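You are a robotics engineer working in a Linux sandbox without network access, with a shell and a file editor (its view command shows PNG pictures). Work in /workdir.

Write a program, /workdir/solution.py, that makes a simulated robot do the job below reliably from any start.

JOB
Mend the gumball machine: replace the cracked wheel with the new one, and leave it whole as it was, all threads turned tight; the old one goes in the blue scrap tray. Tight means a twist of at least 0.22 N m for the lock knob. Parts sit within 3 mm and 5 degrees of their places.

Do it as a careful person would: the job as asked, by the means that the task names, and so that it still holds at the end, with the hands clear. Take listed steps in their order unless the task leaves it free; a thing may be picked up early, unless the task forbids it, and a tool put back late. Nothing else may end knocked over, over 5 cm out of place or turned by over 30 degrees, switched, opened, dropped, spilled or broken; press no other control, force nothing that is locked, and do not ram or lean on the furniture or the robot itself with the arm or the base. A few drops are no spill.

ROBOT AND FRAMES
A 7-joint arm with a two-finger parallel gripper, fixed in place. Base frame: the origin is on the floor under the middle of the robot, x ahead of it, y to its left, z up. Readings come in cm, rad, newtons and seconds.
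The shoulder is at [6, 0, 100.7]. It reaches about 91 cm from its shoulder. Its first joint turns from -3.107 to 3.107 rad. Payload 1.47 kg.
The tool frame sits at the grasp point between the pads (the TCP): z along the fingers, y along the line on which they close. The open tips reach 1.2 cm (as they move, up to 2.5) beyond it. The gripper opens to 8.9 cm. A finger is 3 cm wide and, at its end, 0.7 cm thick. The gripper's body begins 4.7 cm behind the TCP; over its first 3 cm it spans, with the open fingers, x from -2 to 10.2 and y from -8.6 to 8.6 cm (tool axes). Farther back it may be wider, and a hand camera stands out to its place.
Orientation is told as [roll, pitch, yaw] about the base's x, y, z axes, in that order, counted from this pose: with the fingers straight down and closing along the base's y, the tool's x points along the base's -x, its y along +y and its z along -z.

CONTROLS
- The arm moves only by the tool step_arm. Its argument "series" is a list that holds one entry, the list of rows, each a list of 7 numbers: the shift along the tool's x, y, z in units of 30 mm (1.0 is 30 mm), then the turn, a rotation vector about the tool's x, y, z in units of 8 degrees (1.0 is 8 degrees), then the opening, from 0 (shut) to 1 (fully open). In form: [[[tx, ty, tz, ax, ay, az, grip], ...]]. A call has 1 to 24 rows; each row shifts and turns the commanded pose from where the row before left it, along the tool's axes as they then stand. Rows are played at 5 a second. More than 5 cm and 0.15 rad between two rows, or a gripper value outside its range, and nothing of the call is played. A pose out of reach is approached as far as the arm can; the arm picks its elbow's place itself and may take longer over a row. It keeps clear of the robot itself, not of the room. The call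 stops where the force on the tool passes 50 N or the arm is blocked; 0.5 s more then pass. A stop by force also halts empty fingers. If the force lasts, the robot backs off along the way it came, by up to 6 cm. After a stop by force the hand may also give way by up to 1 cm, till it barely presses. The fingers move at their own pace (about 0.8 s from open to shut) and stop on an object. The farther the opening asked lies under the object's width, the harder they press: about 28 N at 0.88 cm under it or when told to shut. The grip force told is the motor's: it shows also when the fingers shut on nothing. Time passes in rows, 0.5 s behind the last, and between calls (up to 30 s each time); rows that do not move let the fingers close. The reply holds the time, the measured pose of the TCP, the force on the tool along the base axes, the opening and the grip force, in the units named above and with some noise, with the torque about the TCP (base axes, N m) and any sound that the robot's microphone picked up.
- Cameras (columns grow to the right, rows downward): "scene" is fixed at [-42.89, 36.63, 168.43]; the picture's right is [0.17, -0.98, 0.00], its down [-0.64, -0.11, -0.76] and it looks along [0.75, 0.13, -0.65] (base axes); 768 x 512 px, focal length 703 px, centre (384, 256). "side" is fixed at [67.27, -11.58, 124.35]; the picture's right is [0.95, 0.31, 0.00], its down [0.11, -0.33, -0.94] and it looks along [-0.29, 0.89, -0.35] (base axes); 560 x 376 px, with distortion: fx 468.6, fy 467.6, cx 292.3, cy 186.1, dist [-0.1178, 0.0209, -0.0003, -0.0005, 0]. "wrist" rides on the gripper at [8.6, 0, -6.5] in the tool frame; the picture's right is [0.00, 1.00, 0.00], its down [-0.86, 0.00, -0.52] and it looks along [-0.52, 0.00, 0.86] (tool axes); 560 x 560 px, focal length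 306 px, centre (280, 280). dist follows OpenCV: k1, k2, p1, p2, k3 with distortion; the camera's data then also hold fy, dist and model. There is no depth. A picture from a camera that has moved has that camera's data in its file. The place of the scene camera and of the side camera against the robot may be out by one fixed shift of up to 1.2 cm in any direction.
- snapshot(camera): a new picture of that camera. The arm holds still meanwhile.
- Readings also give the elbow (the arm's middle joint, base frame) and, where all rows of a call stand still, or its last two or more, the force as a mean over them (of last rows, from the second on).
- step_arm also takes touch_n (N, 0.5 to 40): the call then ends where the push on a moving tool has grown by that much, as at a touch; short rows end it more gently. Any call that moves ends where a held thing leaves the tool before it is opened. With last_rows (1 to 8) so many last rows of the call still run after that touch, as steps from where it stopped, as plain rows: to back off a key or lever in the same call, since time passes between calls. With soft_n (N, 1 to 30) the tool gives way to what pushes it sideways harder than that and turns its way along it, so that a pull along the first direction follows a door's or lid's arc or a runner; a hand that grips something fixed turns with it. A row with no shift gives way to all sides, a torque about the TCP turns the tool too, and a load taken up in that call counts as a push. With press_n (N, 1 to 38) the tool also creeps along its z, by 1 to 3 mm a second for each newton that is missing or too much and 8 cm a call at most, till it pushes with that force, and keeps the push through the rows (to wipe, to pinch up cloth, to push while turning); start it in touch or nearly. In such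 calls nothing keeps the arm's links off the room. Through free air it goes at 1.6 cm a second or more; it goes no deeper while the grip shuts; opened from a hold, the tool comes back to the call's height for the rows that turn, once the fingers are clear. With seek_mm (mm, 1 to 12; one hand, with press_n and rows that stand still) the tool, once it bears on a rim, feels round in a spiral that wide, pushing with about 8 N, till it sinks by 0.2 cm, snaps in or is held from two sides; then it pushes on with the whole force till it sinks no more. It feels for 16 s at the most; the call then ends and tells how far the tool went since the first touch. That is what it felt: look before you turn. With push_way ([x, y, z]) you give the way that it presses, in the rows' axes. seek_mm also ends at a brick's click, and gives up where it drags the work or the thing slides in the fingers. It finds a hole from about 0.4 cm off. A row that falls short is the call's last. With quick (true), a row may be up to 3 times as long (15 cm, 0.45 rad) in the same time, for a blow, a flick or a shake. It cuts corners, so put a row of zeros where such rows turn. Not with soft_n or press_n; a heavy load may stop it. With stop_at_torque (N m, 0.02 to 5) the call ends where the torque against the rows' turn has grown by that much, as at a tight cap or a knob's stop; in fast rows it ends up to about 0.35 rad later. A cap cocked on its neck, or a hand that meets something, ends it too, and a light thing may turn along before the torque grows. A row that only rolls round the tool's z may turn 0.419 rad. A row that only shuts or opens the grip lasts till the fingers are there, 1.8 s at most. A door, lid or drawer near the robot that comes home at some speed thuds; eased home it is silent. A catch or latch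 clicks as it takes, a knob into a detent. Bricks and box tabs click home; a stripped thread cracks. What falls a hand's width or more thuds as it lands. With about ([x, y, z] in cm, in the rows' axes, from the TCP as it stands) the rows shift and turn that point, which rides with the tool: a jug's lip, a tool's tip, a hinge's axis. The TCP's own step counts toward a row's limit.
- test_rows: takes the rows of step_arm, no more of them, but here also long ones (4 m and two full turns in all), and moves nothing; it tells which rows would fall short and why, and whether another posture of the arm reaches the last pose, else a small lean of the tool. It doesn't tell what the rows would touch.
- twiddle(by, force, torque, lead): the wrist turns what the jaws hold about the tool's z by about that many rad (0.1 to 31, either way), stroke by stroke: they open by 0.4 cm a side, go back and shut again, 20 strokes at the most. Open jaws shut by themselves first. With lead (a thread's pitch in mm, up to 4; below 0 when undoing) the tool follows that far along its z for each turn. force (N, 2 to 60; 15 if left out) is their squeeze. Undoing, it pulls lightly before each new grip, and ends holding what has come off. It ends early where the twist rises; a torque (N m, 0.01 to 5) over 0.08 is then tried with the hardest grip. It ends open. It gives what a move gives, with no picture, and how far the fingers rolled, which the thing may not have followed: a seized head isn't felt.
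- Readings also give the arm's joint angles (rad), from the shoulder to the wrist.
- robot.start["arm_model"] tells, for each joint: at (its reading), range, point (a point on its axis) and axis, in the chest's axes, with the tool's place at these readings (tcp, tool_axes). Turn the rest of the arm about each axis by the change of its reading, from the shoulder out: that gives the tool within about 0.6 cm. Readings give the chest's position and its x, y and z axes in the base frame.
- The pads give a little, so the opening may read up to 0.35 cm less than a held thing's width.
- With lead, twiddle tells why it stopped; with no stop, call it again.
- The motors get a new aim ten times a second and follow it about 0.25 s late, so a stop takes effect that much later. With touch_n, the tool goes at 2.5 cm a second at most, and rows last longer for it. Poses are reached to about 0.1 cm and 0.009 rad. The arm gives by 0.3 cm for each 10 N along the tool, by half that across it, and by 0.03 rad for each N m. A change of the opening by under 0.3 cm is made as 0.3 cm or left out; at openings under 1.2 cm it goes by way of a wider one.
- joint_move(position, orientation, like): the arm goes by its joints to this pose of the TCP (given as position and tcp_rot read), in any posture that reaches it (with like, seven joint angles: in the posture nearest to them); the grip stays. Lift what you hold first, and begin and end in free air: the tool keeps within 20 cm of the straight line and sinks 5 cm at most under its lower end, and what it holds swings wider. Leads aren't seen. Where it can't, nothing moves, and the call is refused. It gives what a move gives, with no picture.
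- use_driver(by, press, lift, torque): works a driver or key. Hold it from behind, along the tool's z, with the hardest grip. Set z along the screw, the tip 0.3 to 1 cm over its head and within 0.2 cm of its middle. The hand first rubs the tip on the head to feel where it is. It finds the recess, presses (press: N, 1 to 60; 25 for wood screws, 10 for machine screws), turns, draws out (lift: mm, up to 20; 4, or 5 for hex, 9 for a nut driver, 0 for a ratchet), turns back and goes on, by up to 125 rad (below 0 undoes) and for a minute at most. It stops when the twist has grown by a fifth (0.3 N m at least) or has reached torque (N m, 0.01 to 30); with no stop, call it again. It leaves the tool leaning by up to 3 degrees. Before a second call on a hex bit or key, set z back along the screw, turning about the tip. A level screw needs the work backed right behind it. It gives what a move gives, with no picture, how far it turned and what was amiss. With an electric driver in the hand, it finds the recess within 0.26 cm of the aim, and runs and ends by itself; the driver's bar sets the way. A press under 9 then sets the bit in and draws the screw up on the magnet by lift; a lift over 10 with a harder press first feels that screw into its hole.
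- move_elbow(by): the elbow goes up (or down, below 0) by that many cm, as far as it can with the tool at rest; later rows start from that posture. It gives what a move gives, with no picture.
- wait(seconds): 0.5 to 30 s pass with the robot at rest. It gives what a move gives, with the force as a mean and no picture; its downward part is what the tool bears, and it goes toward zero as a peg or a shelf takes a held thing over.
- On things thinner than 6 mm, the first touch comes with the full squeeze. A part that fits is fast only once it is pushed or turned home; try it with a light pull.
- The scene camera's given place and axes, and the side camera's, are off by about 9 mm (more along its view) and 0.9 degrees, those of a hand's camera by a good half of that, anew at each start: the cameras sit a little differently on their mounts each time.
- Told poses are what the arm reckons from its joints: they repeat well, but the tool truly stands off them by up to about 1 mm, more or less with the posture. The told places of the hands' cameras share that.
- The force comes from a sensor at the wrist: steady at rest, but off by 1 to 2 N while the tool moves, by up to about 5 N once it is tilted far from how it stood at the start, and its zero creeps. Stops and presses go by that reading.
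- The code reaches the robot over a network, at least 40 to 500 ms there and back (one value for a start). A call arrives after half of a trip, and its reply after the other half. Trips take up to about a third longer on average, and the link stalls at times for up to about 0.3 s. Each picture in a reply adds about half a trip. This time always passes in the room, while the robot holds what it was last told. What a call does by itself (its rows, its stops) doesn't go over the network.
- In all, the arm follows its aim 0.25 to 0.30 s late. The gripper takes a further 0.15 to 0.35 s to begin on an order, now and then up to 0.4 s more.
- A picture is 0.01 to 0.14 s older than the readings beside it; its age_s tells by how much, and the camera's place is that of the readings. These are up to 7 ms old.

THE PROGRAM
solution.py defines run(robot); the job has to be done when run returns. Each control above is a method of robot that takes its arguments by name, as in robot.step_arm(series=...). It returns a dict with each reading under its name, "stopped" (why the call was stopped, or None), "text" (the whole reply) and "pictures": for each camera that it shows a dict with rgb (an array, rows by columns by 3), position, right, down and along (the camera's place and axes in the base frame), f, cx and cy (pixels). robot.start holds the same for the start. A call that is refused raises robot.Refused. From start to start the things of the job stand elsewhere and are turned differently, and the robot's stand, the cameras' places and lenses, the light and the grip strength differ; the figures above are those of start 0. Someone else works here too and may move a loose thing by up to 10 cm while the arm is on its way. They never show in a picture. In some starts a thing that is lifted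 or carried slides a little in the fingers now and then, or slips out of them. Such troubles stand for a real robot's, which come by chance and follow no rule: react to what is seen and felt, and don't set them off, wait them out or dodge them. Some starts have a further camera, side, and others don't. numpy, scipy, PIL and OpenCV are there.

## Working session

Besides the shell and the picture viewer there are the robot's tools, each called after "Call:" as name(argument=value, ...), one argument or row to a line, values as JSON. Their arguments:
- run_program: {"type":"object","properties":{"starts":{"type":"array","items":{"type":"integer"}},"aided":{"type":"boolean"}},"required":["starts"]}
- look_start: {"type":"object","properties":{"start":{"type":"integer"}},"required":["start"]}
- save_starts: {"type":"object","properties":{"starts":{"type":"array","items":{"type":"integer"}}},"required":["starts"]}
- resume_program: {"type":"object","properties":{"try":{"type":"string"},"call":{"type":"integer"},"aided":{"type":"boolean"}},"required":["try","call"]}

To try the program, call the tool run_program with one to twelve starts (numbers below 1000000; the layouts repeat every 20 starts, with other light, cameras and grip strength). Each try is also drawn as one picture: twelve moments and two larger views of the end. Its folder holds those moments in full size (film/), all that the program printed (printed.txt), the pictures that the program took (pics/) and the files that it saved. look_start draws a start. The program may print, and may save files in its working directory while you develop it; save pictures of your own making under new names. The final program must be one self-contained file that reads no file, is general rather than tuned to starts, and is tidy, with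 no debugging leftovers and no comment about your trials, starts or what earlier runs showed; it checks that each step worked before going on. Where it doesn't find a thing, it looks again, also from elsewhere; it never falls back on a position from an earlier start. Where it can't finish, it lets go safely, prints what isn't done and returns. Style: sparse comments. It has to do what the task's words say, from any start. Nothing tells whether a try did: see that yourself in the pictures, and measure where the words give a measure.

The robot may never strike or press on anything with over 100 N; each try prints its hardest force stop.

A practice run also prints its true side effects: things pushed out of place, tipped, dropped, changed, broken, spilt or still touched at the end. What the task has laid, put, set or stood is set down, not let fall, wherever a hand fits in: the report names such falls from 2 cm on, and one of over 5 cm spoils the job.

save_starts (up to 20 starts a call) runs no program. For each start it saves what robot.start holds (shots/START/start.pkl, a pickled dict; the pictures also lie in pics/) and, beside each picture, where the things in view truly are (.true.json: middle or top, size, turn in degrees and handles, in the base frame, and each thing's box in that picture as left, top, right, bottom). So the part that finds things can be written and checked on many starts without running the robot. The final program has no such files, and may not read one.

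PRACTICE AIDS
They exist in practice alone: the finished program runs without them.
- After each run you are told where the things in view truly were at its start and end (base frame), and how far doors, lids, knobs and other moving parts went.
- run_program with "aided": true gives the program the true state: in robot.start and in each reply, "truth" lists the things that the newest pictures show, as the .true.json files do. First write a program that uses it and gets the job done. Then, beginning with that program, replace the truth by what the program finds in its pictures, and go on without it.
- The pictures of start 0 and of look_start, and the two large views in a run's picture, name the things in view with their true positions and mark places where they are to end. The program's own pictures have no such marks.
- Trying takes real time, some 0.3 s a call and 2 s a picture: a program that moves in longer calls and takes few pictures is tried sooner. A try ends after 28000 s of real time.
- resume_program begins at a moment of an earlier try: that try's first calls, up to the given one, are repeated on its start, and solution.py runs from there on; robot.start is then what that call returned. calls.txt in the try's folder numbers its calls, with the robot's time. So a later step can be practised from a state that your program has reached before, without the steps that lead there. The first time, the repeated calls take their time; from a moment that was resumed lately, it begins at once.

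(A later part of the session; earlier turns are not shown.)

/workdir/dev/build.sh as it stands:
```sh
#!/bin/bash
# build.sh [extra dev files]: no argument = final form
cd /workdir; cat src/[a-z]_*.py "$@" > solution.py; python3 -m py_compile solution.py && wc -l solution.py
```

```bash
cd /workdir && tail -60 runs/040_start13/log.txt; echo ------; tail -40 runs/040_start15/log.txt; cat runs/040_start15/printed.txt; cat dev/t2.py
```

```text
 184       look s12 [45.65 72.89 80.9 ] j [ 0.9  1.2  0.3  0.9 -0.7  0.4 -0.7]
 184    study -> False lock knob [46.25 75.45 75.2 ] sc 0.20 yaw -128 lean 85.2 ERR [37.45 48.55 75.7 ] (true yaw 58.0 tilt 85) mid [45.64 74.66 75.29]
 191      look s13 [ 17.96  50.05 101.44] j [ 0.2  0.2  1.2  1.8 -0.2  1.2 -2.4]
 191    study [52.85 49.58 73.98] sc 0.29 yaw 0 lean 0.0 ERR [44.05 22.68 74.48] (true yaw 58.0 tilt 85)
 191     straighten_arm [0.22, 0.166, 1.215, 1.845, -0.237, 1.173, -2.375]
 195     straighten_arm -> [1.297, 0.124, 0.042, 1.613, -0.002, 1.408, -1.939]
 202       look s14 [54.21 50.22 86.88] j [ 0.8  0.8 -0.1  1.1  0.   1.1 -2.7]
 208       look s15 [54.21 49.12 80.32] j [ 1.   0.9 -0.2  1.2  0.1  1.  -2. ]
 211       look s16 [53.42 48.36 80.42] j [ 1.1  0.9 -0.4  1.2  0.2  1.  -1.2]
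 211    study -> False lock knob [51.8  47.55 75.22] sc 0.15 yaw 81 lean 84.9 ERR [43.   20.65 75.72] (true yaw 58.0 tilt 85) mid [51.95 48.54 75.31]
 211    study [46.2  44.81 73.98] sc 0.39 yaw -0 lean 0.0 ERR [37.4  17.91 74.48] (true yaw 58.0 tilt 85)
 218       look s17 [47.45 45.44 93.89] j [ 0.9  0.4 -0.1  1.6  0.   1.  -2.7]
 221       look s18 [47.45 44.4  89.4 ] j [ 1.1  0.5 -0.3  1.6  0.   1.  -2. ]
 225       look s19 [46.71 43.61 94.44] j [ 1.2  0.5 -0.4  1.4  0.1  1.3 -1.2]
 225    study -> False lock knob [44.24 44.59 75.18] sc 0.25 yaw -22 lean 84.0 ERR [35.44 17.69 75.68] (true yaw 58.0 tilt 85) mid [45.17 44.22 75.28]
 232      look s20 [ 14.02  38.15 101.47] j [ 1.5 -0.3 -0.1  2.2 -0.1  1.2 -1.8]
 232    study [53.9  52.75 73.98] sc 0.40 yaw 0 lean 0.0 ERR [45.1  25.85 74.48] (true yaw 58.0 tilt 85)
 240       look s21 [55.16 53.36 87.87] j [ 1.   0.8 -0.3  1.2  0.2  0.9 -2.8]
 244       look s22 [55.2  52.33 80.39] j [ 1.1  1.  -0.4  1.1  0.3  0.9 -2.1]
 247       look s23 [54.44 51.52 80.32] j [ 1.2  1.  -0.6  1.2  0.5  1.  -1.3]
 247    study -> False lock knob [54.48 52.88 75.18] sc 0.18 yaw -50 lean 85.1 ERR [45.68 25.98 75.68] (true yaw 58.0 tilt 85) mid [55.12 52.11 75.26]
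 247    study [47.64 46.78 73.98] sc 0.34 yaw -0 lean 0.0 ERR [38.84 19.88 74.48] (true yaw 58.0 tilt 85)
 256       look s24 [48.92 47.38 88.34] j [ 1.1  0.6 -0.4  1.5  0.2  1.  -2.9]
 261       look s25 [48.96 46.35 88.35] j [ 1.2  0.7 -0.5  1.5  0.2  1.1 -2.1]
 264       look s26 [48.23 45.51 93.26] j [ 1.3  0.7 -0.7  1.3  0.3  1.3 -1.3]
 264    study -> False lock knob [47.41 48.39 75.24] sc 0.21 yaw -20 lean 85.3 ERR [38.61 21.49 75.74] (true yaw 58.0 tilt 85) mid [48.35 48.05 75.32]
 270      look s27 [ 33.82  28.6  101.33] j [ 1.6 -0.4 -0.6  2.2 -0.3  1.2 -2.2]
 270    study [49.11 50.85 73.98] sc 0.25 yaw -0 lean 0.0 ERR [40.31 23.95 74.48] (true yaw 58.0 tilt 85)
 275       look s28 [50.35 51.43 88.41] j [ 1.2  0.8 -0.6  1.2  0.4  1.1 -2.9]
 279       look s29 [50.39 50.4  86.37] j [ 1.3  0.9 -0.7  1.2  0.5  1.2 -2.2]
 282       look s30 [49.73 49.61 89.83] j [ 1.3  0.9 -0.9  1.1  0.6  1.3 -1.4]
 282    study -> False lock knob [46.83 51.05 75.12] sc 0.24 yaw -30 lean 84.6 ERR [38.03 24.15 75.62] (true yaw 58.0 tilt 85) mid [47.68 50.54 75.21]
 282    study [58.21 62.19 73.98] sc 0.37 yaw 0 lean 0.0 ERR [49.41 35.29 74.48] (true yaw 58.0 tilt 85)
 288       > [58.19, 61.33, 82.75] F [-0.6, -0.1, -0.1] w 4.4 stopped in row 14: the arm was blocked; the commanded pose is now the measured one
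 290       look s31 [58.19 61.39 82.85] j [ 1.2  1.1 -0.4  1.2  0.5  0.2 -2.7]
 293       look s32 [59.54 61.79 81.09] j [ 1.2  1.2 -0.5  1.1  0.7  0.3 -2.2]
 296       look s33 [58.77 61.   80.97] j [ 1.3  1.2 -0.7  1.1  0.8  0.5 -1.5]
 296    study -> False lock knob [58.27 62.67 75.23] sc 0.21 yaw 39 lean 86.5 ERR [49.47 35.77 75.73] (true yaw 58.0 tilt 85) mid [59.04 63.3  75.29]
 296    study [32.09 32.99 73.98] sc 0.42 yaw -0 lean 0.0 ERR [23.29  6.09 74.48] (true yaw 58.0 tilt 85)
 306       look s34 [33.25 33.62 80.39] j [ 1.7  0.2 -0.8  2.5  0.2  0.5 -2.9]
 310       look s35 [33.33 32.65 80.31] j [ 1.9  0.2 -0.9  2.4  0.2  0.5 -2. ]
 313       look s36 [32.62 31.83 80.3 ] j [ 2.   0.3 -1.1  2.4  0.3  0.7 -1.3]
 313    study -> False lock knob [31.56 31.74 75.24] sc 0.25 yaw 51 lean 84.1 ERR [22.76  4.84 75.74] (true yaw 58.0 tilt 85) mid [32.19 32.51 75.34]
 321      look s37 [ 28.22  66.52 101.12] j [ 1.7  0.7 -0.8  1.1  0.4  1.2 -1.8]
 321    study [44.68 43.93 73.98] sc 0.40 yaw 0 lean 0.0 ERR [35.88 17.03 74.48] (true yaw 58.0 tilt 85)
 325       look s38 [45.93 44.53 94.31] j [ 1.4  0.5 -0.7  1.6  0.3  1.1 -2.9]
 330       look s39 [45.98 43.48 88.85] j [ 1.6  0.6 -0.9  1.7  0.4  1.  -2.2]
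 335       look s40 [45.21 42.69 94.26] j [ 1.6  0.7 -1.   1.5  0.5  1.3 -1.5]
 335    study -> False lock knob [44.09 44.23 75.24] sc 0.23 yaw -20 lean 83.6 ERR [35.29 17.33 75.74] (true yaw 58.0 tilt 85) mid [45.02 43.9  75.35]
 335    study [40.83 40.17 73.98] sc 0.41 yaw -0 lean 0.0 ERR [32.03 13.27 74.48] (true yaw 58.0 tilt 85)
 344       look s41 [42.07 40.73 95.34] j [ 1.6  0.3 -0.8  1.9  0.2  1.  -2.9]
 347       look s42 [42.12 39.68 94.31] j [ 1.8  0.4 -1.   1.8  0.2  1.1 -2.1]
 351       look s43 [41.4  38.87 88.85] j [ 1.8  0.5 -1.1  1.9  0.4  1.1 -1.4]
 351    study -> False lock knob [40.34 40.48 75.18] sc 0.26 yaw 100 lean 85.4 ERR [31.54 13.58 75.68] (true yaw 58.0 tilt 85) mid [40.16 41.46 75.26]
 351    study [46.19 51.66 73.98] sc 0.39 yaw -0 lean 0.0 ERR [37.39 24.76 74.48] (true yaw 58.0 tilt 85)
 360       look s44 [47.35 52.37 89.35] j [ 1.3  0.8 -0.6  1.3  0.4  1.1 -2.9]
 363       look s45 [47.49 51.28 89.88] j [ 1.4  0.8 -0.7  1.2  0.5  1.2 -2.2]
 368       look s46 [46.83 50.44 94.35] j [ 1.4  0.9 -0.9  1.1  0.6  1.4 -1.4]
 368    study -> False lock knob [45.47 51.34 75.33] sc 0.21 yaw 9 lean 85.6 ERR [36.67 24.44 75.83] (true yaw 58.0 tilt 85) mid [46.45 51.51 75.41]
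 368  let_go 
------
  32   note_machine -> True [35.26 43.14 73.88] sc 0.70 yaw -0 lean 0.0 ERR [-0.09 -0.02 -0.12] (true yaw -45.0 tilt 0)
  42   grasp -> True w 2.66 F [0.7 0.2 0.1] hold [-0.03  0.    2.78] g 28.4
  46     roll -4.49 T -0.03 z 95.13 F [-0.3  0.5 -2.5] k -144.0 92.5 m -45.0 
  53   grasp -> True w 2.63 F [ 0.  -0.1  0.2] hold [-0.02  0.    2.78] g 28.4
  56     roll -4.51 T -0.03 z 95.18 F [-1.8  1.2 -4.1] k 119.0 92.5 m -45.0 
  57     > [35.27, 43.17, 95.18] F [-0.6, 1.1, -5.3] w 2.63 
  65   grasp -> True w 2.66 F [ 2.8  0.8 -0.1] hold [-0.07  0.    2.84] g 28.4
  70     roll -4.53 T -0.03 z 95.34 F [-0.9  3.1 -3. ] k 23.0 92.6 m -45.0 
  80   grasp -> True w 2.66 F [2.3 1.3 0. ] hold [-0.05  0.    2.89] g 28.6
  84     roll -4.53 T -0.04 z 95.46 F [ 0.3  0.1 -2.9] k -74.0 92.7 m -45.0 
  91   grasp -> True w 2.66 F [-1.9 -0.8  0.1] hold [0.02 0.   2.75] g 28.6
  96     roll -4.54 T -0.03 z 95.41 F [ 2.  -2.2 -3.9] k -170.0 92.8 m -45.0 
 106   grasp -> True w 2.66 F [ 0.3  0.4 -0.1] hold [ 0.03 -0.    2.8 ] g 28.6
 110     roll -4.54 T -0.04 z 95.54 F [ 0.2  0.  -3.1] k 93.0 92.8 m -45.0 
 116   grasp -> True w 2.66 F [0.4 0.2 0. ] hold [-0.03 -0.    2.78] g 28.6
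 120     roll -4.54 T -0.02 z 95.58 F [ 0.1  0.1 -2.6] k -4.0 92.9 m -45.0 
 127   grasp -> True w 2.63 F [-2.  -0.9 -0.1] hold [-0.03 -0.    2.73] g 28.6
 132     roll -4.53 T 0.00 z 95.59 F [-2.2  0.4 -2.7] k -100.0 93.0 m -45.0 
 141   grasp -> True w 2.63 F [ 2.1  2.3 -0.4] hold [-0.03  0.    2.79] g 28.6
 146     roll -4.54 T -0.01 z 96.47 F [-0.1  0.2 -0.8] k 164.0 93.7 m -45.0 
 149     roll 0.69 T -0.01 z 97.22 F [ 0.1  0.  -1. ] k 123.0 94.5 m -45.0 
 156  DROP 0 0 7
 156  recover lock knob
 159   hunt lock knob
 167      look s8 [ 13.59  46.14 101.28] j [ 0.7 -0.1  0.7  2.   0.   1.1 -2.6]
 167    study [20.12 53.09 73.88] sc 0.52 yaw -0 lean 0.0 ERR [-0.18 -0.01 -0.12] (true yaw 7.0 tilt 0)
 171       look s9 [20.96 54.14 80.25] j [ 0.8  0.5  0.5  1.9 -0.5  0.7 -2.4]
 174       look s10 [21.45 53.25 80.31] j [ 1.   0.5  0.3  1.9 -0.4  0.8 -1.7]
 178       look s11 [21.13 52.23 80.35] j [ 1.1  0.5  0.2  1.9 -0.3  0.8 -1. ]
 178    study -> True lock knob [20.2  53.07 73.88] sc 0.58 yaw -0 lean 0.0 ERR [-0.1  -0.03 -0.12] (true yaw 7.0 tilt 0) mid [20.2  53.07 74.88]
 178  take lock knob
 182     look s12 [20.22 53.08 88.95] j [ 1.   0.4  0.4  1.8 -0.2  1.  -1.5]
 182   note_part -> True lock knob [20.2  53.12 73.88] sc 0.59 yaw -0 lean 0.0 ERR [-0.1   0.02 -0.12] (true yaw 7.0 tilt 0)
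 185     look s13 [20.18 53.08 81.22] j [ 1.   0.5  0.3  1.9 -0.2  0.8 -1.4]
 185   note_part -> True lock knob [20.19 53.08 73.88] sc 0.70 yaw -0 lean 0.0 ERR [-0.11 -0.02 -0.12] (true yaw 7.0 tilt 0)
 190     look s14 [20.14 53.11 76.74] j [ 1.   0.6  0.3  1.9 -0.2  0.7 -1.4]
 190   note_part -> True lock knob [20.18 53.1  73.88] sc 0.74 yaw -0 lean 0.0 ERR [-0.12  0.   -0.12] (true yaw 7.0 tilt 0)
 192   grasp -> True w 2.63 F [0.1 0.1 0.2] hold [-0.04 -0.    2.87] g 28.6
 195    > [21.19, 52.77, 78.62] F [-0.4, 0.0, 0.5] w 0.0 stopped in row 8: the held thing left the tool; the commanded pose is now the measured one
 196  let_go 
trouble the lock knob slipped out of the fingers

def run(robot):
    job=Job(robot); arm=job.arm; knob=job.knob
    job.survey()
    rng=np.random.default_rng(int(abs(job.machine.place[0])*1e4)%10000)
    try:
      for k in range(3):
        job.shift(knob,lambda p:None)
        spots=job.table.spots(7.0); spots=spots[gap(spots[:,None],1.4,job.columns())>5]
        spots=spots[apart(spots,SHOULDER)<66]
        spot=spots[rng.integers(len(spots))] if len(spots) else job.find_spot(knob)
        yaw=bearing(spot-SHOULDER)-rng.uniform(0.5,4.5)
        tilt=[0,-1.1,-1.1][k]; h=[7,0.3,0.3][k]
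        if tilt: yaw=bearing(spot-SHOULDER)-rng.uniform(1.6,4.6)
        job.travel(job.raised(Pose(spot+(h+2.7)*UP,hand_axes(yaw,tilt))))
        _p('DROP',k,tilt,h)
        knob.pose=arm.pose@job.hold; job.held=None
        job.recover(knob)
        if False and knob.fallen and knob.pose.lean<2:
            mid=knob.pose.carry(UP); knob.pose=Pose(mid)@Pose(np.zeros(3),turn(np.pi*UP))@Pose(-mid)@knob.pose; _p('FLIP')
      job.shift(knob,job.start_thread); print('ok')
    except Trouble as t:
        print('trouble',t); job.let_go()
```

```bash
cd /workdir && ls runs | tail -50 | tr '\n' ' '; for s in 25 33 31; do echo == $s; grep -n -A200 'screw_on' runs/036_start$s/log.txt | grep -E 'roll|tighten|torque|twist' | tail -32; done
```

```text
034_start10 035_start20 035_start21 035_start22 035_start23 035_start24 035_start25 035_start28 035_start29 035_start31 035_start34 035_start38 035_start39 036_start25 036_start26 036_start27 036_start28 036_start29 036_start30 036_start31 036_start32 036_start33 036_start34 036_start35 036_start36 037_start27 038_start0 038_start1 038_start11 038_start12 038_start15 038_start17 038_start3 038_start8 039_start11 039_start12 039_start13 039_start15 039_start17 039_start3 039_start5 039_start8 040_start11 040_start13 040_start15 040_start18 040_start3 040_start4 040_start5 040_start8 == 25
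204- 554     roll 4.54 T 0.05 z 95.69 F [ 1.7 -3.5  3.3] k 99.0 92.9 m -45.0 
206- 567     roll 4.54 T 0.04 z 95.59 F [-1.6  1.2  2.7] k -164.0 92.8 m -45.0 
208- 584     roll 4.55 T 0.05 z 95.49 F [ 0.9 -3.6  3.1] k -69.0 92.7 m -45.0 
210- 600     roll 4.55 T 0.04 z 95.62 F [-1.1 -0.7  2.9] k 27.0 92.7 m -45.0 
212- 611     roll 4.54 T 0.05 z 95.44 F [ 0.7 -1.   2.6] k 123.0 92.6 m -45.0 
214- 622     roll 4.54 T -0.02 z 95.3 F [ 2.4 -2.4  2.6] k -140.0 92.5 m -45.0 
216- 634     roll 4.53 T 0.04 z 95.25 F [2.6 1.2 1.7] k -43.0 92.4 m -45.0 
218- 645     > [49.43, 29.07, 95.2] F [0.6, -1.3, 0.3] w 2.65 stopped in row 11: the torque grew by the amount asked; the commanded pose is now the measured one
219- 645     roll 3.57 T -0.07 z 95.2 F [ 0.6 -1.3  0.3] k 113.0 92.4 m -45.0 
220- 645  tighten 
222- 653     roll 0.11 T 0.15 z 94.31 F [-1.2  0.2  0.4] k 112.0 92.4 m -45.0 
223- 657     roll 0.12 T 0.09 z 94.31 F [ 0.6 -0.3  0. ] k 110.0 92.4 m -45.0 
224- 658     roll 0.11 T 0.13 z 94.3 F [ 0.5 -0.7  0. ] k 110.0 92.4 m -45.0 
225- 659     roll 0.12 T 0.17 z 94.3 F [ 0.5 -1.7 -0.1] k 110.0 92.4 m -45.0 
226- 661     roll 0.12 T 0.12 z 94.3 F [-0.1 -1.4  0.3] k 109.0 92.4 m -45.0 
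228- 667     roll 0.11 T 0.15 z 94.3 F [ 2.3 -2.4  0.2] k 109.0 92.4 m -45.0 
229- 670     roll 0.11 T 0.18 z 94.3 F [ 0.9 -0.6  0.2] k 105.0 92.4 m -45.0 
230- 671     roll 0.12 T 0.15 z 94.31 F [ 0.3 -1.3  0.3] k 104.0 92.4 m -45.0 
231- 673     roll 0.11 T 0.10 z 94.31 F [0.7 0.1 0.2] k 99.0 92.4 m -45.0 
232- 674     roll 0.12 T 0.08 z 94.33 F [ 0.6 -1.   0.1] k 99.0 92.4 m -45.0 
234- 683     roll 0.11 T 0.07 z 95.27 F [ 0.2 -1.4 -0.1] k 99.0 92.4 m -45.0 
235- 684     roll 0.12 T 0.10 z 95.27 F [ 0.6 -0.8 -0.1] k 99.0 92.4 m -45.0 
236- 686     roll 0.12 T 0.15 z 95.26 F [ 0.7 -1.   0.1] k 99.0 92.4 m -45.0 
237- 687     > [49.43, 29.05, 95.26] F [0.7, -0.7, -0.1] w 2.65 stopped in row 3: the torque grew by the amount asked; the commanded pose is now the measured one
238- 687     roll 0.09 T -0.08 z 95.26 F [ 0.7 -0.7 -0.1] k 98.0 92.4 m -45.0 
== 33
216- 616     roll 4.43 T 0.05 z 95.74 F [ 0.1 -0.1  3. ] k 137.0 92.9 m -45.0 
218- 627     roll 4.43 T 0.03 z 95.83 F [-0.6  2.9  2.4] k -127.0 92.8 m -45.0 
220- 642     roll 4.42 T -0.01 z 95.73 F [ 2.4 -0.8  3. ] k -30.0 92.7 m -45.0 
222- 656     roll 4.42 T 0.04 z 95.5 F [-1.4  2.7  2.2] k 67.0 92.7 m -45.0 
224- 669     roll 4.41 T 0.00 z 95.52 F [-2.4  1.   1.4] k 163.0 92.6 m -45.0 
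226- 680     roll 4.43 T 0.04 z 95.41 F [-0.3 -0.5  3.2] k -101.0 92.5 m -45.0 
228- 692     roll 4.42 T 0.02 z 95.43 F [ 2.2 -1.6  2.5] k -4.0 92.4 m -45.0 
230- 710     > [38.88, 46.71, 95.35] F [-1.0, -2.0, 0.8] w 2.67 stopped in row 12: the torque grew by the amount asked; the commanded pose is now the measured one
231- 710     roll 3.76 T -0.13 z 95.35 F [-1.  -2.   0.8] k 126.0 92.4 m -45.0 
232- 710  tighten 
234- 719     roll 0.11 T 0.24 z 94.44 F [0.5 0.3 0.5] k 120.0 92.4 m -45.0 
235- 720     roll 0.11 T 0.21 z 94.43 F [-0.3 -0.5  0.4] k 114.0 92.4 m -45.0 
236- 721     roll 0.11 T 0.18 z 94.43 F [-0.7 -0.6  0.7] k 110.0 92.4 m -45.0 
237- 723     roll 0.11 T 0.21 z 94.44 F [1.2 0.  0.2] k 108.0 92.4 m -45.0 
238- 724     roll 0.11 T 0.19 z 94.44 F [ 0.4 -0.4  0.7] k 107.0 92.4 m -45.0 
240- 732     roll 0.11 T 0.21 z 94.43 F [-0.3 -0.6  0.6] k 107.0 92.4 m -45.0 
241- 733     roll 0.11 T 0.14 z 94.42 F [ 0.3 -0.7  0.8] k 106.0 92.4 m -45.0 
242- 735     roll 0.11 T 0.23 z 94.43 F [-1.8 -0.1  0.6] k 106.0 92.4 m -45.0 
243- 739     roll 0.12 T 0.22 z 94.43 F [ 0.8 -0.1  0.4] k 106.0 92.4 m -45.0 
244- 740     roll 0.11 T 0.17 z 94.43 F [ 0.5 -0.9  0.4] k 104.0 92.4 m -45.0 
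246- 747     roll 0.11 T 0.26 z 95.3 F [0.5 0.5 0.4] k 104.0 92.4 m -45.0 
247- 748     > [38.87, 46.7, 95.29] F [-0.1, -0.3, 0.5] w 2.64 stopped in row 2: the torque grew by the amount asked; the commanded pose is now the measured one
248- 748     roll 0.01 T 0.00 z 95.29 F [-0.1 -0.3  0.5] k 104.0 92.4 m -45.0 
== 31
215- 596     roll 4.60 T 0.04 z 95.69 F [-1.4 -3.2  4.8] k 105.0 92.9 m -45.0 
217- 610     roll 4.61 T 0.05 z 95.6 F [-1.1 -0.7  2.5] k -159.0 92.8 m -45.0 
219- 621     roll 4.60 T 0.05 z 95.51 F [-1.7 -3.3  4.2] k -63.0 92.7 m -45.0 
221- 633     roll 4.60 T 0.04 z 95.47 F [ 1.3 -1.2  2.2] k 33.0 92.7 m -45.0 
223- 645     roll 4.60 T 0.05 z 95.39 F [-0.4 -0.5  2.4] k 129.0 92.6 m -45.0 
225- 656     roll 4.60 T 0.05 z 95.32 F [-1.  -1.1  3.9] k -134.0 92.5 m -45.0 
227- 667     roll 4.61 T 0.05 z 95.25 F [-0.5 -3.   2.9] k -38.0 92.4 m -45.0 
229- 680     > [38.86, 32.54, 95.17] F [-0.2, 0.4, 0.1] w 2.65 stopped in row 11: the torque grew by the amount asked; the commanded pose is now the measured one
230- 680     roll 3.70 T -0.05 z 95.17 F [-0.2  0.4  0.1] k 118.0 92.4 m -45.0 
231- 680  tighten 
233- 688     roll 0.12 T 0.15 z 94.32 F [-0.5 -0.6 -0.1] k 111.0 92.4 m -45.0 
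234- 690     roll 0.12 T 0.12 z 94.32 F [-0.2 -0.2 -0.1] k 104.0 92.4 m -45.0 
235- 691     roll 0.12 T 0.19 z 94.31 F [ 0.1 -0.3 -0.1] k 103.0 92.4 m -45.0 
236- 692     roll 0.12 T 0.23 z 94.31 F [-0.4 -0.8  0. ] k 102.0 92.4 m -45.0 
237- 694     roll 0.12 T 0.17 z 94.31 F [-0.1 -0.5 -0.1] k 97.0 92.4 m -45.0 
239- 700     roll 0.11 T 0.15 z 94.32 F [ 1.3  2.2 -0.1] k 96.0 92.4 m -45.0 
240- 703     roll 0.12 T 0.18 z 94.32 F [-1.3  2.2 -0.3] k 95.0 92.4 m -45.0 
241- 707     roll 0.11 T 0.29 z 94.32 F [ 0.4 -0.6 -0.3] k 92.0 92.4 m -45.0 
242- 708     roll 0.13 T 0.24 z 94.32 F [ 1.4  1.8 -0.3] k 91.0 92.4 m -45.0 
243- 710     roll 0.11 T 0.25 z 94.32 F [ 0.   0.2 -0.2] k 90.0 92.4 m -45.0 
245- 717     > [38.88, 32.65, 95.13] F [-0.3, 0.1, -0.3] w 2.65 stopped in row 3: the torque grew by the amount asked; the commanded pose is now the measured one
246- 717     roll 0.04 T -0.12 z 95.13 F [-0.3  0.1 -0.3] k 90.0 92.4 m -45.0 
```

```bash
cd /workdir && for s in 25 26 28 29 31 32 33 35; do echo == $s; grep -A40 'screw_on' runs/036_start$s/log.txt | head -16 | cut -c1-200; grep roll runs/036_start$s/log.txt | tail -1; done 2>&1 | head -150
```

```text
== 25
 510  screw_on lock knob
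 515     look s51 [49.44 29.23 97.4 ] j [ 0.3  0.2  0.3  1.8 -0.1  1.2 -1.5]
 515   note_machine -> True [49.44 29.17 74.02] sc 0.66 yaw -0 lean 0.0 ERR [-0.01  0.21  0.02] (true yaw -45.0 tilt 0)
 515   note_hold -> hold [-0.08  0.07  2.77] [49.53 29.2  94.63] sc 0.57 yaw -142 lean 3.5 ERR [0.03 0.   0.03] (true yaw 118.0 tilt 1)
 515   thread lock knob
 517      look s52 [49.45 28.98 97.2 ] j [ 0.3  0.2  0.3  1.8  0.   1.2 -1.6]
 517    note_hold -> hold [0.02 0.06 2.71] [49.39 29.18 94.5 ] sc 0.57 yaw -142 lean 3.3 ERR [-0.11  0.18  0.2 ] (true yaw 118.0 tilt 4)
 521      > [49.48, 29.09, 96.0] F [0.4, -0.7, -0.8] w 2.68 stopped in row 11: the force on the tool changed by as much as was asked; the commanded pose now lies on the row's line, as far along as the
 524      look s53 [49.41 29.13 97.11] j [ 0.3  0.2  0.3  1.8 -0.1  1.2 -1.5]
 524    note_hold -> hold [0.05 0.07 2.68] [49.44 29.22 94.43] sc 0.64 yaw -142 lean 0.3 ERR [-0.06  0.12  0.13] (true yaw 118.0 tilt 1)
 529      > [49.43, 29.08, 95.8] F [2.5, -0.3, -1.0] w 2.68 stopped in row 12: the force on the tool changed by as much as was asked; the commanded pose now lies on the row's line, as far along as the
 529    feel_for_hole [49.43 29.08 95.8 ]
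 534       > [49.43, 29.08, 95.79] F [0.7, -0.5, 0.3] w 2.68 stopped in row 4: it sank and bears again, or is held from two sides; the commanded pose is now the measured one
 534    feel_for_hole -> [49.43 29.08 95.79]
 538     > [49.51, 29.06, 95.77] F [0.9, -4.7, 3.0] w 2.68 
 540     > [49.5, 29.06, 95.77] F [3.2, -1.9, 0.3] w 2.68 stopped in row 7: the force on the tool changed by as much as was asked; the commanded pose now lies on the row's line, as far along as the to
 687     roll 0.09 T -0.08 z 95.26 F [ 0.7 -0.7 -0.1] k 98.0 92.4 m -45.0 
== 26
 536  screw_on lock knob
 542     look s51 [35.27 43.09 97.33] j [ 0.4  0.2  0.6  1.8 -0.1  1.2 -1.5]
 542   note_machine -> True [35.34 43.04 73.98] sc 0.66 yaw 0 lean 0.0 ERR [-0.02 -0.01 -0.02] (true yaw -45.0 tilt 0)
 542   note_hold -> hold [-0.06 -0.03  2.76] [35.3  43.05 94.57] sc 0.52 yaw -149 lean 0.3 ERR [ 0.   -0.05 -0.03] (true yaw 111.0 tilt 0)
 542   thread lock knob
 544      look s52 [35.38 43.05 97.12] j [ 0.4  0.2  0.6  1.8 -0.1  1.1 -1.5]
 544    note_hold -> hold [-0.05 -0.04  2.75] [35.4  43.01 94.37] sc 0.53 yaw -149 lean 0.4 ERR [-0.    0.01  0.07] (true yaw 111.0 tilt 0)
 548      > [35.35, 43.06, 95.98] F [0.8, 0.4, 0.7] w 2.68 stopped in row 12: the force on the tool changed by as much as was asked; the commanded pose now lies on the row's line, as far along as the 
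 554     > [35.3, 43.1, 95.74] F [-2.3, 1.4, 1.6] w 2.64 stopped in row 6: the force on the tool changed by as much as was asked; the commanded pose now lies on the row's line, as far along as the too
 560   grasp -> True w 2.64 F [0.7 1.4 0.8] hold [-0.03 -0.    2.82] g 28.6
 564     roll 4.53 T 0.04 z 95.68 F [0.2 1.  3.8] k 95.0 92.9 m -45.0 
 571   grasp -> True w 2.68 F [0.8 3.3 0.9] hold [ 0.05 -0.    2.84] g 28.6
 578     roll 4.53 T 0.04 z 95.64 F [-2.5  0.9  3.3] k -169.0 92.8 m -45.0 
 589   grasp -> True w 2.68 F [0.3 0.4 0.7] hold [0.06 0.   2.75] g 28.7
 593     roll 4.52 T 0.04 z 95.49 F [-1.1 -0.1  3.2] k -73.0 92.7 m -45.0 
 600   grasp -> True w 2.68 F [ 0.3 -1.1  0.9] hold [0.05 0.   2.73] g 28.7
 710     roll 0.11 T -0.06 z 95.18 F [0.6 1.3 0.9] k 51.0 92.4 m -45.0 
== 28
 563  screw_on lock knob
 569     look s55 [49.38 29.07 97.16] j [ 0.1  0.2  0.5  1.8 -0.1  1.2 -1.5]
 569   note_machine -> True [49.34 29.16 73.87] sc 0.63 yaw -0 lean 0.0 ERR [-0.01  0.2  -0.13] (true yaw -44.0 tilt 0)
 569   note_hold -> hold [0.14 0.   2.6 ] [49.29 29.2  94.56] sc 0.56 yaw -142 lean 0.1 ERR [-0.11  0.2   0.06] (true yaw 121.0 tilt 1)
 569   thread lock knob
 571      look s56 [49.48 28.96 96.86] j [ 0.1  0.2  0.5  1.8 -0.1  1.1 -1.5]
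 571    note_hold -> hold [0.14 0.01 2.59] [49.4  29.09 94.27] sc 0.51 yaw -142 lean 0.1 ERR [-0.1   0.19  0.07] (true yaw 121.0 tilt 1)
 576      > [49.42, 29.09, 95.61] F [0.4, 1.5, -0.8] w 2.66 stopped in row 11: the force on the tool changed by as much as was asked; the commanded pose now lies on the row's line, as far along as the
 581     > [49.4, 29.07, 95.54] F [3.6, 1.0, -1.4] w 2.66 stopped in row 6: the force on the tool changed by as much as was asked; the commanded pose now lies on the row's line, as far along as the to
 588   grasp -> True w 2.66 F [-0.2 -1.5 -0.4] hold [-0.01  0.    2.76] g 26.7
 591     roll 4.54 T 0.02 z 95.52 F [ 1.3 -4.   3.2] k 102.0 92.9 m -44.0 
 603   grasp -> True w 2.63 F [ 1.2  2.6 -0.6] hold [-0.01 -0.    2.83] g 26.7
 609     roll 4.54 T 0.03 z 95.52 F [-0.2  2.4  1.2] k -161.0 92.8 m -44.0 
 618   grasp -> True w 2.63 F [ 1.1  0.8 -0.1] hold [-0.07 -0.    2.82] g 26.7
 621     roll 4.54 T 0.03 z 95.4 F [ 0.5 -0.7  2.5] k -66.0 92.7 m -44.0 
 628   grasp -> True w 2.66 F [ 2.2  0.8 -0.4] hold [ 0.06 -0.    2.78] g 26.7
 725     roll 0.03 T -0.20 z 95.01 F [-1.2 -0.3 -0.9] k 86.0 92.4 m -44.0 
== 29
 546  screw_on lock knob
 551     look s55 [46.02 46.71 97.45] j [ 0.5  0.6  0.5  1.3 -0.3  1.3 -1.4]
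 551   note_machine -> True [46.04 46.71 73.99] sc 0.58 yaw 0 lean 0.0 ERR [ 0.09  0.06 -0.01] (true yaw -45.0 tilt 0)
 551   note_hold -> hold [0.   0.03 2.74] [46.06 46.74 94.71] sc 0.48 yaw -150 lean 0.3 ERR [0.06 0.04 0.11] (true yaw 112.0 tilt 0)
 551   thread lock knob
 553      look s56 [46.02 46.71 97.25] j [ 0.5  0.6  0.5  1.3 -0.3  1.3 -1.4]
 553    note_hold -> hold [0.04 0.04 2.72] [46.03 46.77 94.53] sc 0.48 yaw -150 lean 0.3 ERR [0.03 0.07 0.13] (true yaw 112.0 tilt 0)
 563     > [45.86, 46.71, 95.78] F [-1.6, 0.2, -1.6] w 2.64 stopped in row 7: the force on the tool changed by as much as was asked; the commanded pose now lies on the row's line, as far along as the 
 569   grasp -> True w 2.68 F [-0.1 -0.1 -0.2] hold [-0.02 -0.    2.81] g 28.9
 572     roll 4.37 T 0.02 z 95.71 F [-1.8  0.4  2.4] k 93.0 92.9 m -45.0 
 580   grasp -> True w 2.68 F [ 0.   0.5 -0.1] hold [ 0.06 -0.    2.82] g 28.9
 583     roll 4.37 T 0.02 z 95.67 F [-2.8  2.2  1.2] k -170.0 92.8 m -45.0 
 595   grasp -> True w 2.64 F [-0.5 -1.4  0.2] hold [-0.03  0.    2.78] g 28.9
 600     roll 4.37 T 0.02 z 95.55 F [2.2 0.6 3. ] k -73.0 92.7 m -45.0 
 608   grasp -> True w 2.68 F [-0.2  0.8 -0.2] hold [0.02 0.   2.86] g 28.9
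 611     roll 4.36 T 0.03 z 95.53 F [-0.9 -0.8  3.1] k 24.0 92.7 m -45.0 
 699     roll 0.05 T -0.33 z 95.24 F [-0.7  0.5 -0.2] k 60.0 92.4 m -45.0 
== 31
 551  screw_on lock knob
 557     look s54 [38.79 32.48 97.44] j [ 0.4 -0.   0.4  2.1  0.   1.1 -1.6]
 557   note_machine -> True [38.85 32.48 73.99] sc 0.60 yaw -0 lean 0.0 ERR [ 0.    0.02 -0.01] (true yaw -45.0 tilt 0)
 557   note_hold -> hold [-0.01 -0.06  2.76] [38.76 32.45 94.68] sc 0.49 yaw -138 lean 0.2 ERR [-0.04 -0.05  0.08] (true yaw 125.0 tilt 1)
 557   thread lock knob
 560      look s55 [38.81 32.48 97.13] j [ 0.4 -0.   0.4  2.1  0.   1.1 -1.6]
 560    note_hold -> hold [ 0.03 -0.11  2.76] [38.72 32.43 94.37] sc 0.60 yaw -138 lean 0.3 ERR [-0.08 -0.07  0.07] (true yaw 125.0 tilt 1)
 564      > [38.89, 32.52, 96.0] F [-1.1, -0.3, -0.7] w 2.65 stopped in row 11: the force on the tool changed by as much as was asked; the commanded pose now lies on the row's line, as far along as th
 567      look s56 [39.04 32.51 97.23] j [ 0.4 -0.   0.4  2.   0.   1.1 -1.6]
 567    note_hold -> hold [ 0.05 -0.12  2.74] [38.9  32.45 94.49] sc 0.61 yaw -138 lean 0.3 ERR [-0.1  -0.05  0.09] (true yaw 124.0 tilt 1)
 571      > [39.05, 32.5, 96.16] F [-0.6, -0.7, -0.2] w 2.65 stopped in row 9: the force on the tool changed by as much as was asked; the commanded pose now lies on the row's line, as far along as the
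 571    feel_for_hole [39.05 32.5  96.16]
 580       > [38.88, 32.53, 95.83] F [-1.2, 0.5, 1.1] w 2.65 stopped in row 4: it sank and bears again, or is held from two sides; the commanded pose is now the measured one
 580    feel_for_hole -> [38.88 32.53 95.83]
 586     > [38.81, 32.45, 95.82] F [2.7, 3.1, -0.7] w 2.65 stopped in row 8: the force on the tool changed by as much as was asked; the commanded pose now lies on the row's line, as far along as the t
 593   grasp -> True w 2.65 F [-0.3 -0.1  0. ] hold [-0.09 -0.    2.81] g 28.6
 717     roll 0.04 T -0.12 z 95.13 F [-0.3  0.1 -0.3] k 90.0 92.4 m -45.0 
== 32
 517  screw_on lock knob
 522     look s52 [38.99 46.78 97.21] j [ 0.4  0.4  0.7  1.6 -0.3  1.3 -1.4]
 522   note_machine -> True [38.94 46.72 73.91] sc 0.61 yaw -0 lean 0.0 ERR [ 0.09  0.07 -0.09] (true yaw -45.0 tilt 0)
 522   note_hold -> hold [0.02 0.02 2.71] [38.99 46.79 94.5 ] sc 0.55 yaw -147 lean 0.4 ERR [0.09 0.09 0.  ] (true yaw 115.0 tilt 0)
 522   thread lock knob
 525      look s53 [38.96 46.69 96.99] j [ 0.4  0.4  0.7  1.6 -0.3  1.2 -1.4]
 525    note_hold -> hold [0.03 0.02 2.7 ] [38.94 46.71 94.29] sc 0.54 yaw -147 lean 0.4 ERR [ 0.04  0.11 -0.01] (true yaw 115.0 tilt 0)
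 530      > [38.92, 46.69, 95.65] F [-1.7, -1.5, -0.1] w 2.65 stopped in row 12: the force on the tool changed by as much as was asked; the commanded pose now lies on the row's line, as far along as t
 535     > [38.88, 46.68, 95.61] F [-0.1, -0.4, -0.5] w 2.65 stopped in row 6: the force on the tool changed by as much as was asked; the commanded pose now lies on the row's line, as far along as the
 542   grasp -> True w 2.65 F [ 0.1 -0.9  0.5] hold [-0.03 -0.    2.86] g 28.7
 545     roll 4.41 T 0.01 z 95.68 F [ 0.1 -0.9  2.8] k 97.0 92.9 m -45.0 
 552   grasp -> True w 2.68 F [0.  1.  0.3] hold [-0.01  0.    2.76] g 28.7
 555     roll 4.41 T 0.04 z 95.48 F [-1.3  3.3  1.2] k -167.0 92.8 m -45.0 
 564   grasp -> True w 2.68 F [-0.9 -3.6  1. ] hold [0.03 0.   2.85] g 28.7
 569     roll 4.42 T 0.01 z 95.51 F [-0.6 -0.7  2.5] k -69.0 92.7 m -45.0 
 576   grasp -> True w 2.65 F [0.4 2.  0.2] hold [0.03 0.   2.76] g 28.7
 679     roll 0.07 T -0.20 z 95.2 F [-0.8 -1.3  0.5] k 72.0 92.4 m -45.0 
== 33
 584  screw_on lock knob
 590     look s55 [38.82 46.76 97.56] j [ 0.5  0.4  0.6  1.6 -0.2  1.2 -1.4]
 590   note_machine -> True [38.87 46.77 74.11] sc 0.67 yaw 0 lean 0.0 ERR [0.01 0.11 0.11] (true yaw -45.0 tilt 0)
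 590   note_hold -> hold [0.06 0.04 2.81] [38.8  46.82 94.75] sc 0.54 yaw -102 lean 0.3 ERR [-0.1   0.12  0.15] (true yaw 155.0 tilt 0)
 590   thread lock knob
 592      look s56 [38.91 46.71 97.31] j [ 0.5  0.4  0.6  1.6 -0.2  1.2 -1.4]
 592    note_hold -> hold [0.06 0.05 2.81] [38.89 46.78 94.5 ] sc 0.53 yaw -102 lean 0.3 ERR [-0.01  0.08  0.1 ] (true yaw 155.0 tilt 0)
 597      > [38.9, 46.71, 96.17] F [0.0, -0.2, 0.3] w 2.64 stopped in row 11: the force on the tool changed by as much as was asked; the commanded pose now lies on the row's line, as far along as the 
 603     > [38.89, 46.72, 95.89] F [-0.7, -2.6, -1.9] w 2.64 stopped in row 6: the force on the tool changed by as much as was asked; the commanded pose now lies on the row's line, as far along as the
 610   grasp -> True w 2.64 F [-0.5 -2.9  0.9] hold [-0.02  0.    2.75] g 28.5
 616     roll 4.43 T 0.05 z 95.74 F [ 0.1 -0.1  3. ] k 137.0 92.9 m -45.0 
 624   grasp -> True w 2.67 F [ 0.  -0.2  0.9] hold [ 0.05 -0.    2.88] g 28.5
 627     roll 4.43 T 0.03 z 95.83 F [-0.6  2.9  2.4] k -127.0 92.8 m -45.0 
 636   grasp -> True w 2.67 F [-0.2 -2.7  1.1] hold [-0.    0.    2.86] g 28.5
 642     roll 4.42 T -0.01 z 95.73 F [ 2.4 -0.8  3. ] k -30.0 92.7 m -45.0 
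 652   grasp -> True w 2.67 F [0.1 0.6 0.9] hold [ 0.   -0.    2.75] g 28.5
 748     roll 0.01 T 0.00 z 95.29 F [-0.1 -0.3  0.5] k 104.0 92.4 m -45.0 
== 35
 518  screw_on lock knob
 524     look s52 [35.35 43.12 97.5 ] j [ 0.4  0.2  0.6  1.8 -0.1  1.2 -1.5]
 524   note_machine -> True [35.31 43.1  74.11] sc 0.62 yaw 0 lean 0.0 ERR [-0.04 -0.05  0.11] (true yaw -45.0 tilt 0)
 524   note_hold -> hold [-0.04 -0.05  2.82] [35.34 43.09 94.68] sc 0.41 yaw -144 lean 0.4 ERR [ 0.04 -0.01  0.08] (true yaw 118.0 tilt 0)
 524   thread lock knob
 526      look s53 [35.35 43.13 97.3 ] j [ 0.4  0.2  0.6  1.8 -0.1  1.1 -1.5]
 526    note_hold -> hold [ 0.01 -0.08  2.81] [35.29 43.11 94.49] sc 0.40 yaw -144 lean 0.5 ERR [-0.01  0.01  0.09] (true yaw 118.0 tilt 0)
 537     > [35.38, 43.12, 95.92] F [2.0, 4.5, -1.4] w 2.63 stopped in row 8: the force on the tool changed by as much as was asked; the commanded pose now lies on the row's line, as far along as the t
 544   grasp -> True w 2.66 F [ 0.7  0.4 -0.4] hold [ 0.02 -0.    2.8 ] g 28.7
 547     roll 4.52 T 0.04 z 95.78 F [-0.3 -0.2  3. ] k 100.0 92.9 m -45.0 
 554   grasp -> True w 2.66 F [ 0.9  0.8 -0.7] hold [-0.08 -0.    2.82] g 28.7
 558     roll 4.53 T 0.03 z 95.74 F [ 2.2 -1.6  3.5] k -164.0 92.8 m -45.0 
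 567   grasp -> True w 2.66 F [ 0.6  2.6 -0.2] hold [-0.01 -0.    2.81] g 28.7
 572     roll 4.53 T 0.03 z 95.68 F [1.4 0.1 2.8] k -66.0 92.7 m -45.0 
 579   grasp -> True w 2.66 F [ 0.7  0.6 -0.5] hold [ 0.02 -0.    2.83] g 28.7
 583     roll 4.52 T 0.03 z 95.62 F [2.  0.4 3. ] k 30.0 92.7 m -45.0 
 684     roll 0.07 T -0.22 z 95.27 F [ 1.2  1.  -0.3] k 69.0 92.4 m -47.0 
```

```bash
cd /workdir && grep -nE 'DROP|tumble|release|thud|sound|heard|study ->|recover' runs/040_start13/log.txt | cut -c1-220 | head -30; ls runs/040_start13; cat runs/036_start25/printed.txt
```

```text
36: 159  DROP 0 0 7
37: 159  recover lock knob
38: 160     > [52.87, 50.53, 83.64] F [0.2, 0.0, -0.4] w 4.4  heard: thud
39: 161     > [52.94, 50.56, 84.65] F [0.1, 0.3, -0.2] w 4.4  heard: thud, thud
47: 184    study -> False lock knob [46.25 75.45 75.2 ] sc 0.20 yaw -128 lean 85.2 ERR [37.45 48.55 75.7 ] (true yaw 58.0 tilt 85) mid [45.64 74.66 75.29]
55: 211    study -> False lock knob [51.8  47.55 75.22] sc 0.15 yaw 81 lean 84.9 ERR [43.   20.65 75.72] (true yaw 58.0 tilt 85) mid [51.95 48.54 75.31]
60: 225    study -> False lock knob [44.24 44.59 75.18] sc 0.25 yaw -22 lean 84.0 ERR [35.44 17.69 75.68] (true yaw 58.0 tilt 85) mid [45.17 44.22 75.28]
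66: 247    study -> False lock knob [54.48 52.88 75.18] sc 0.18 yaw -50 lean 85.1 ERR [45.68 25.98 75.68] (true yaw 58.0 tilt 85) mid [55.12 52.11 75.26]
71: 264    study -> False lock knob [47.41 48.39 75.24] sc 0.21 yaw -20 lean 85.3 ERR [38.61 21.49 75.74] (true yaw 58.0 tilt 85) mid [48.35 48.05 75.32]
77: 282    study -> False lock knob [46.83 51.05 75.12] sc 0.24 yaw -30 lean 84.6 ERR [38.03 24.15 75.62] (true yaw 58.0 tilt 85) mid [47.68 50.54 75.21]
83: 296    study -> False lock knob [58.27 62.67 75.23] sc 0.21 yaw 39 lean 86.5 ERR [49.47 35.77 75.73] (true yaw 58.0 tilt 85) mid [59.04 63.3  75.29]
88: 313    study -> False lock knob [31.56 31.74 75.24] sc 0.25 yaw 51 lean 84.1 ERR [22.76  4.84 75.74] (true yaw 58.0 tilt 85) mid [32.19 32.51 75.34]
94: 335    study -> False lock knob [44.09 44.23 75.24] sc 0.23 yaw -20 lean 83.6 ERR [35.29 17.33 75.74] (true yaw 58.0 tilt 85) mid [45.02 43.9  75.35]
99: 351    study -> False lock knob [40.34 40.48 75.18] sc 0.26 yaw 100 lean 85.4 ERR [31.54 13.58 75.68] (true yaw 58.0 tilt 85) mid [40.16 41.46 75.26]
104: 368    study -> False lock knob [45.47 51.34 75.33] sc 0.21 yaw 9 lean 85.6 ERR [36.67 24.44 75.83] (true yaw 58.0 tilt 85) mid [46.45 51.51 75.41]
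calls.txt
film
film.png
log.txt
pics
printed.txt
s000.pkl
s001.pkl
s002.pkl
s003.pkl
s004.pkl
s005.pkl
s006.pkl
s007.pkl
s008.pkl
s009.pkl
s010.pkl
s011.pkl
s012.pkl
s013.pkl
s014.pkl
s015.pkl
s016.pkl
s017.pkl
s018.pkl
s019.pkl
s020.pkl
s021.pkl
s022.pkl
s023.pkl
s024.pkl
s025.pkl
s026.pkl
s027.pkl
s028.pkl
s029.pkl
s030.pkl
s031.pkl
s032.pkl
s033.pkl
s034.pkl
s035.pkl
s036.pkl
s037.pkl
s038.pkl
s039.pkl
s040.pkl
s041.pkl
s042.pkl
s043.pkl
s044.pkl
s045.pkl
s046.pkl
solution.py
table.pkl
The machine is mended.
```

```bash
cd /workdir && dev/build.sh dev/tail.py && rm -rf /tmp/src_041 && cp -r src /tmp/src_041 && df -h /workdir | tail -1 && du -sh runs && cat dev/ev.py
```

```text
1632 solution.py
/dev/vda        252G  4.5G   77G   6% /
3.1G	runs
"""events in logs: moved things, slips, hunts, seeks"""
import sys,re,glob,numpy as np
for d in sorted(glob.glob(f'/workdir/runs/{int(sys.argv[1]):03d}_*'),key=lambda s:int(s.split('start')[1])):
    out=[]; last={}
    for l in open(d+'/log.txt'):
        t=l.split()[0]
        m=re.search(r'(note_part -> True|release) ?(\D*?) ?\[([^\]]*)\]',l)
        if l.split()[1:2]==['take']: cur=' '.join(l.split()[2:])
        if m and m[1]!='release':
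            p=np.array(m[3].split(),float)
            if m[2] in last and np.hypot(*(p-last[m[2]])[:2])>0.6: out.append('%s:%s moved %.1f'%(t,m[2],np.hypot(*(p-last[m[2]])[:2])))
            last[m[2]]=p
        for k in ('recover','hunt','feel_for_hole [','sits_well -> False','grasp -> False','align','let_go','sound','heard'):
            if k in l: out.append(t+':'+' '.join(l.split()[1:])[:34].split('[')[0].strip())
    g=re.findall(r' g ([\d.]+)',open(d+'/log.txt').read())
    print(d.split('start')[1],'g',g and g[-1],'|','; '.join(out)[:420])
```

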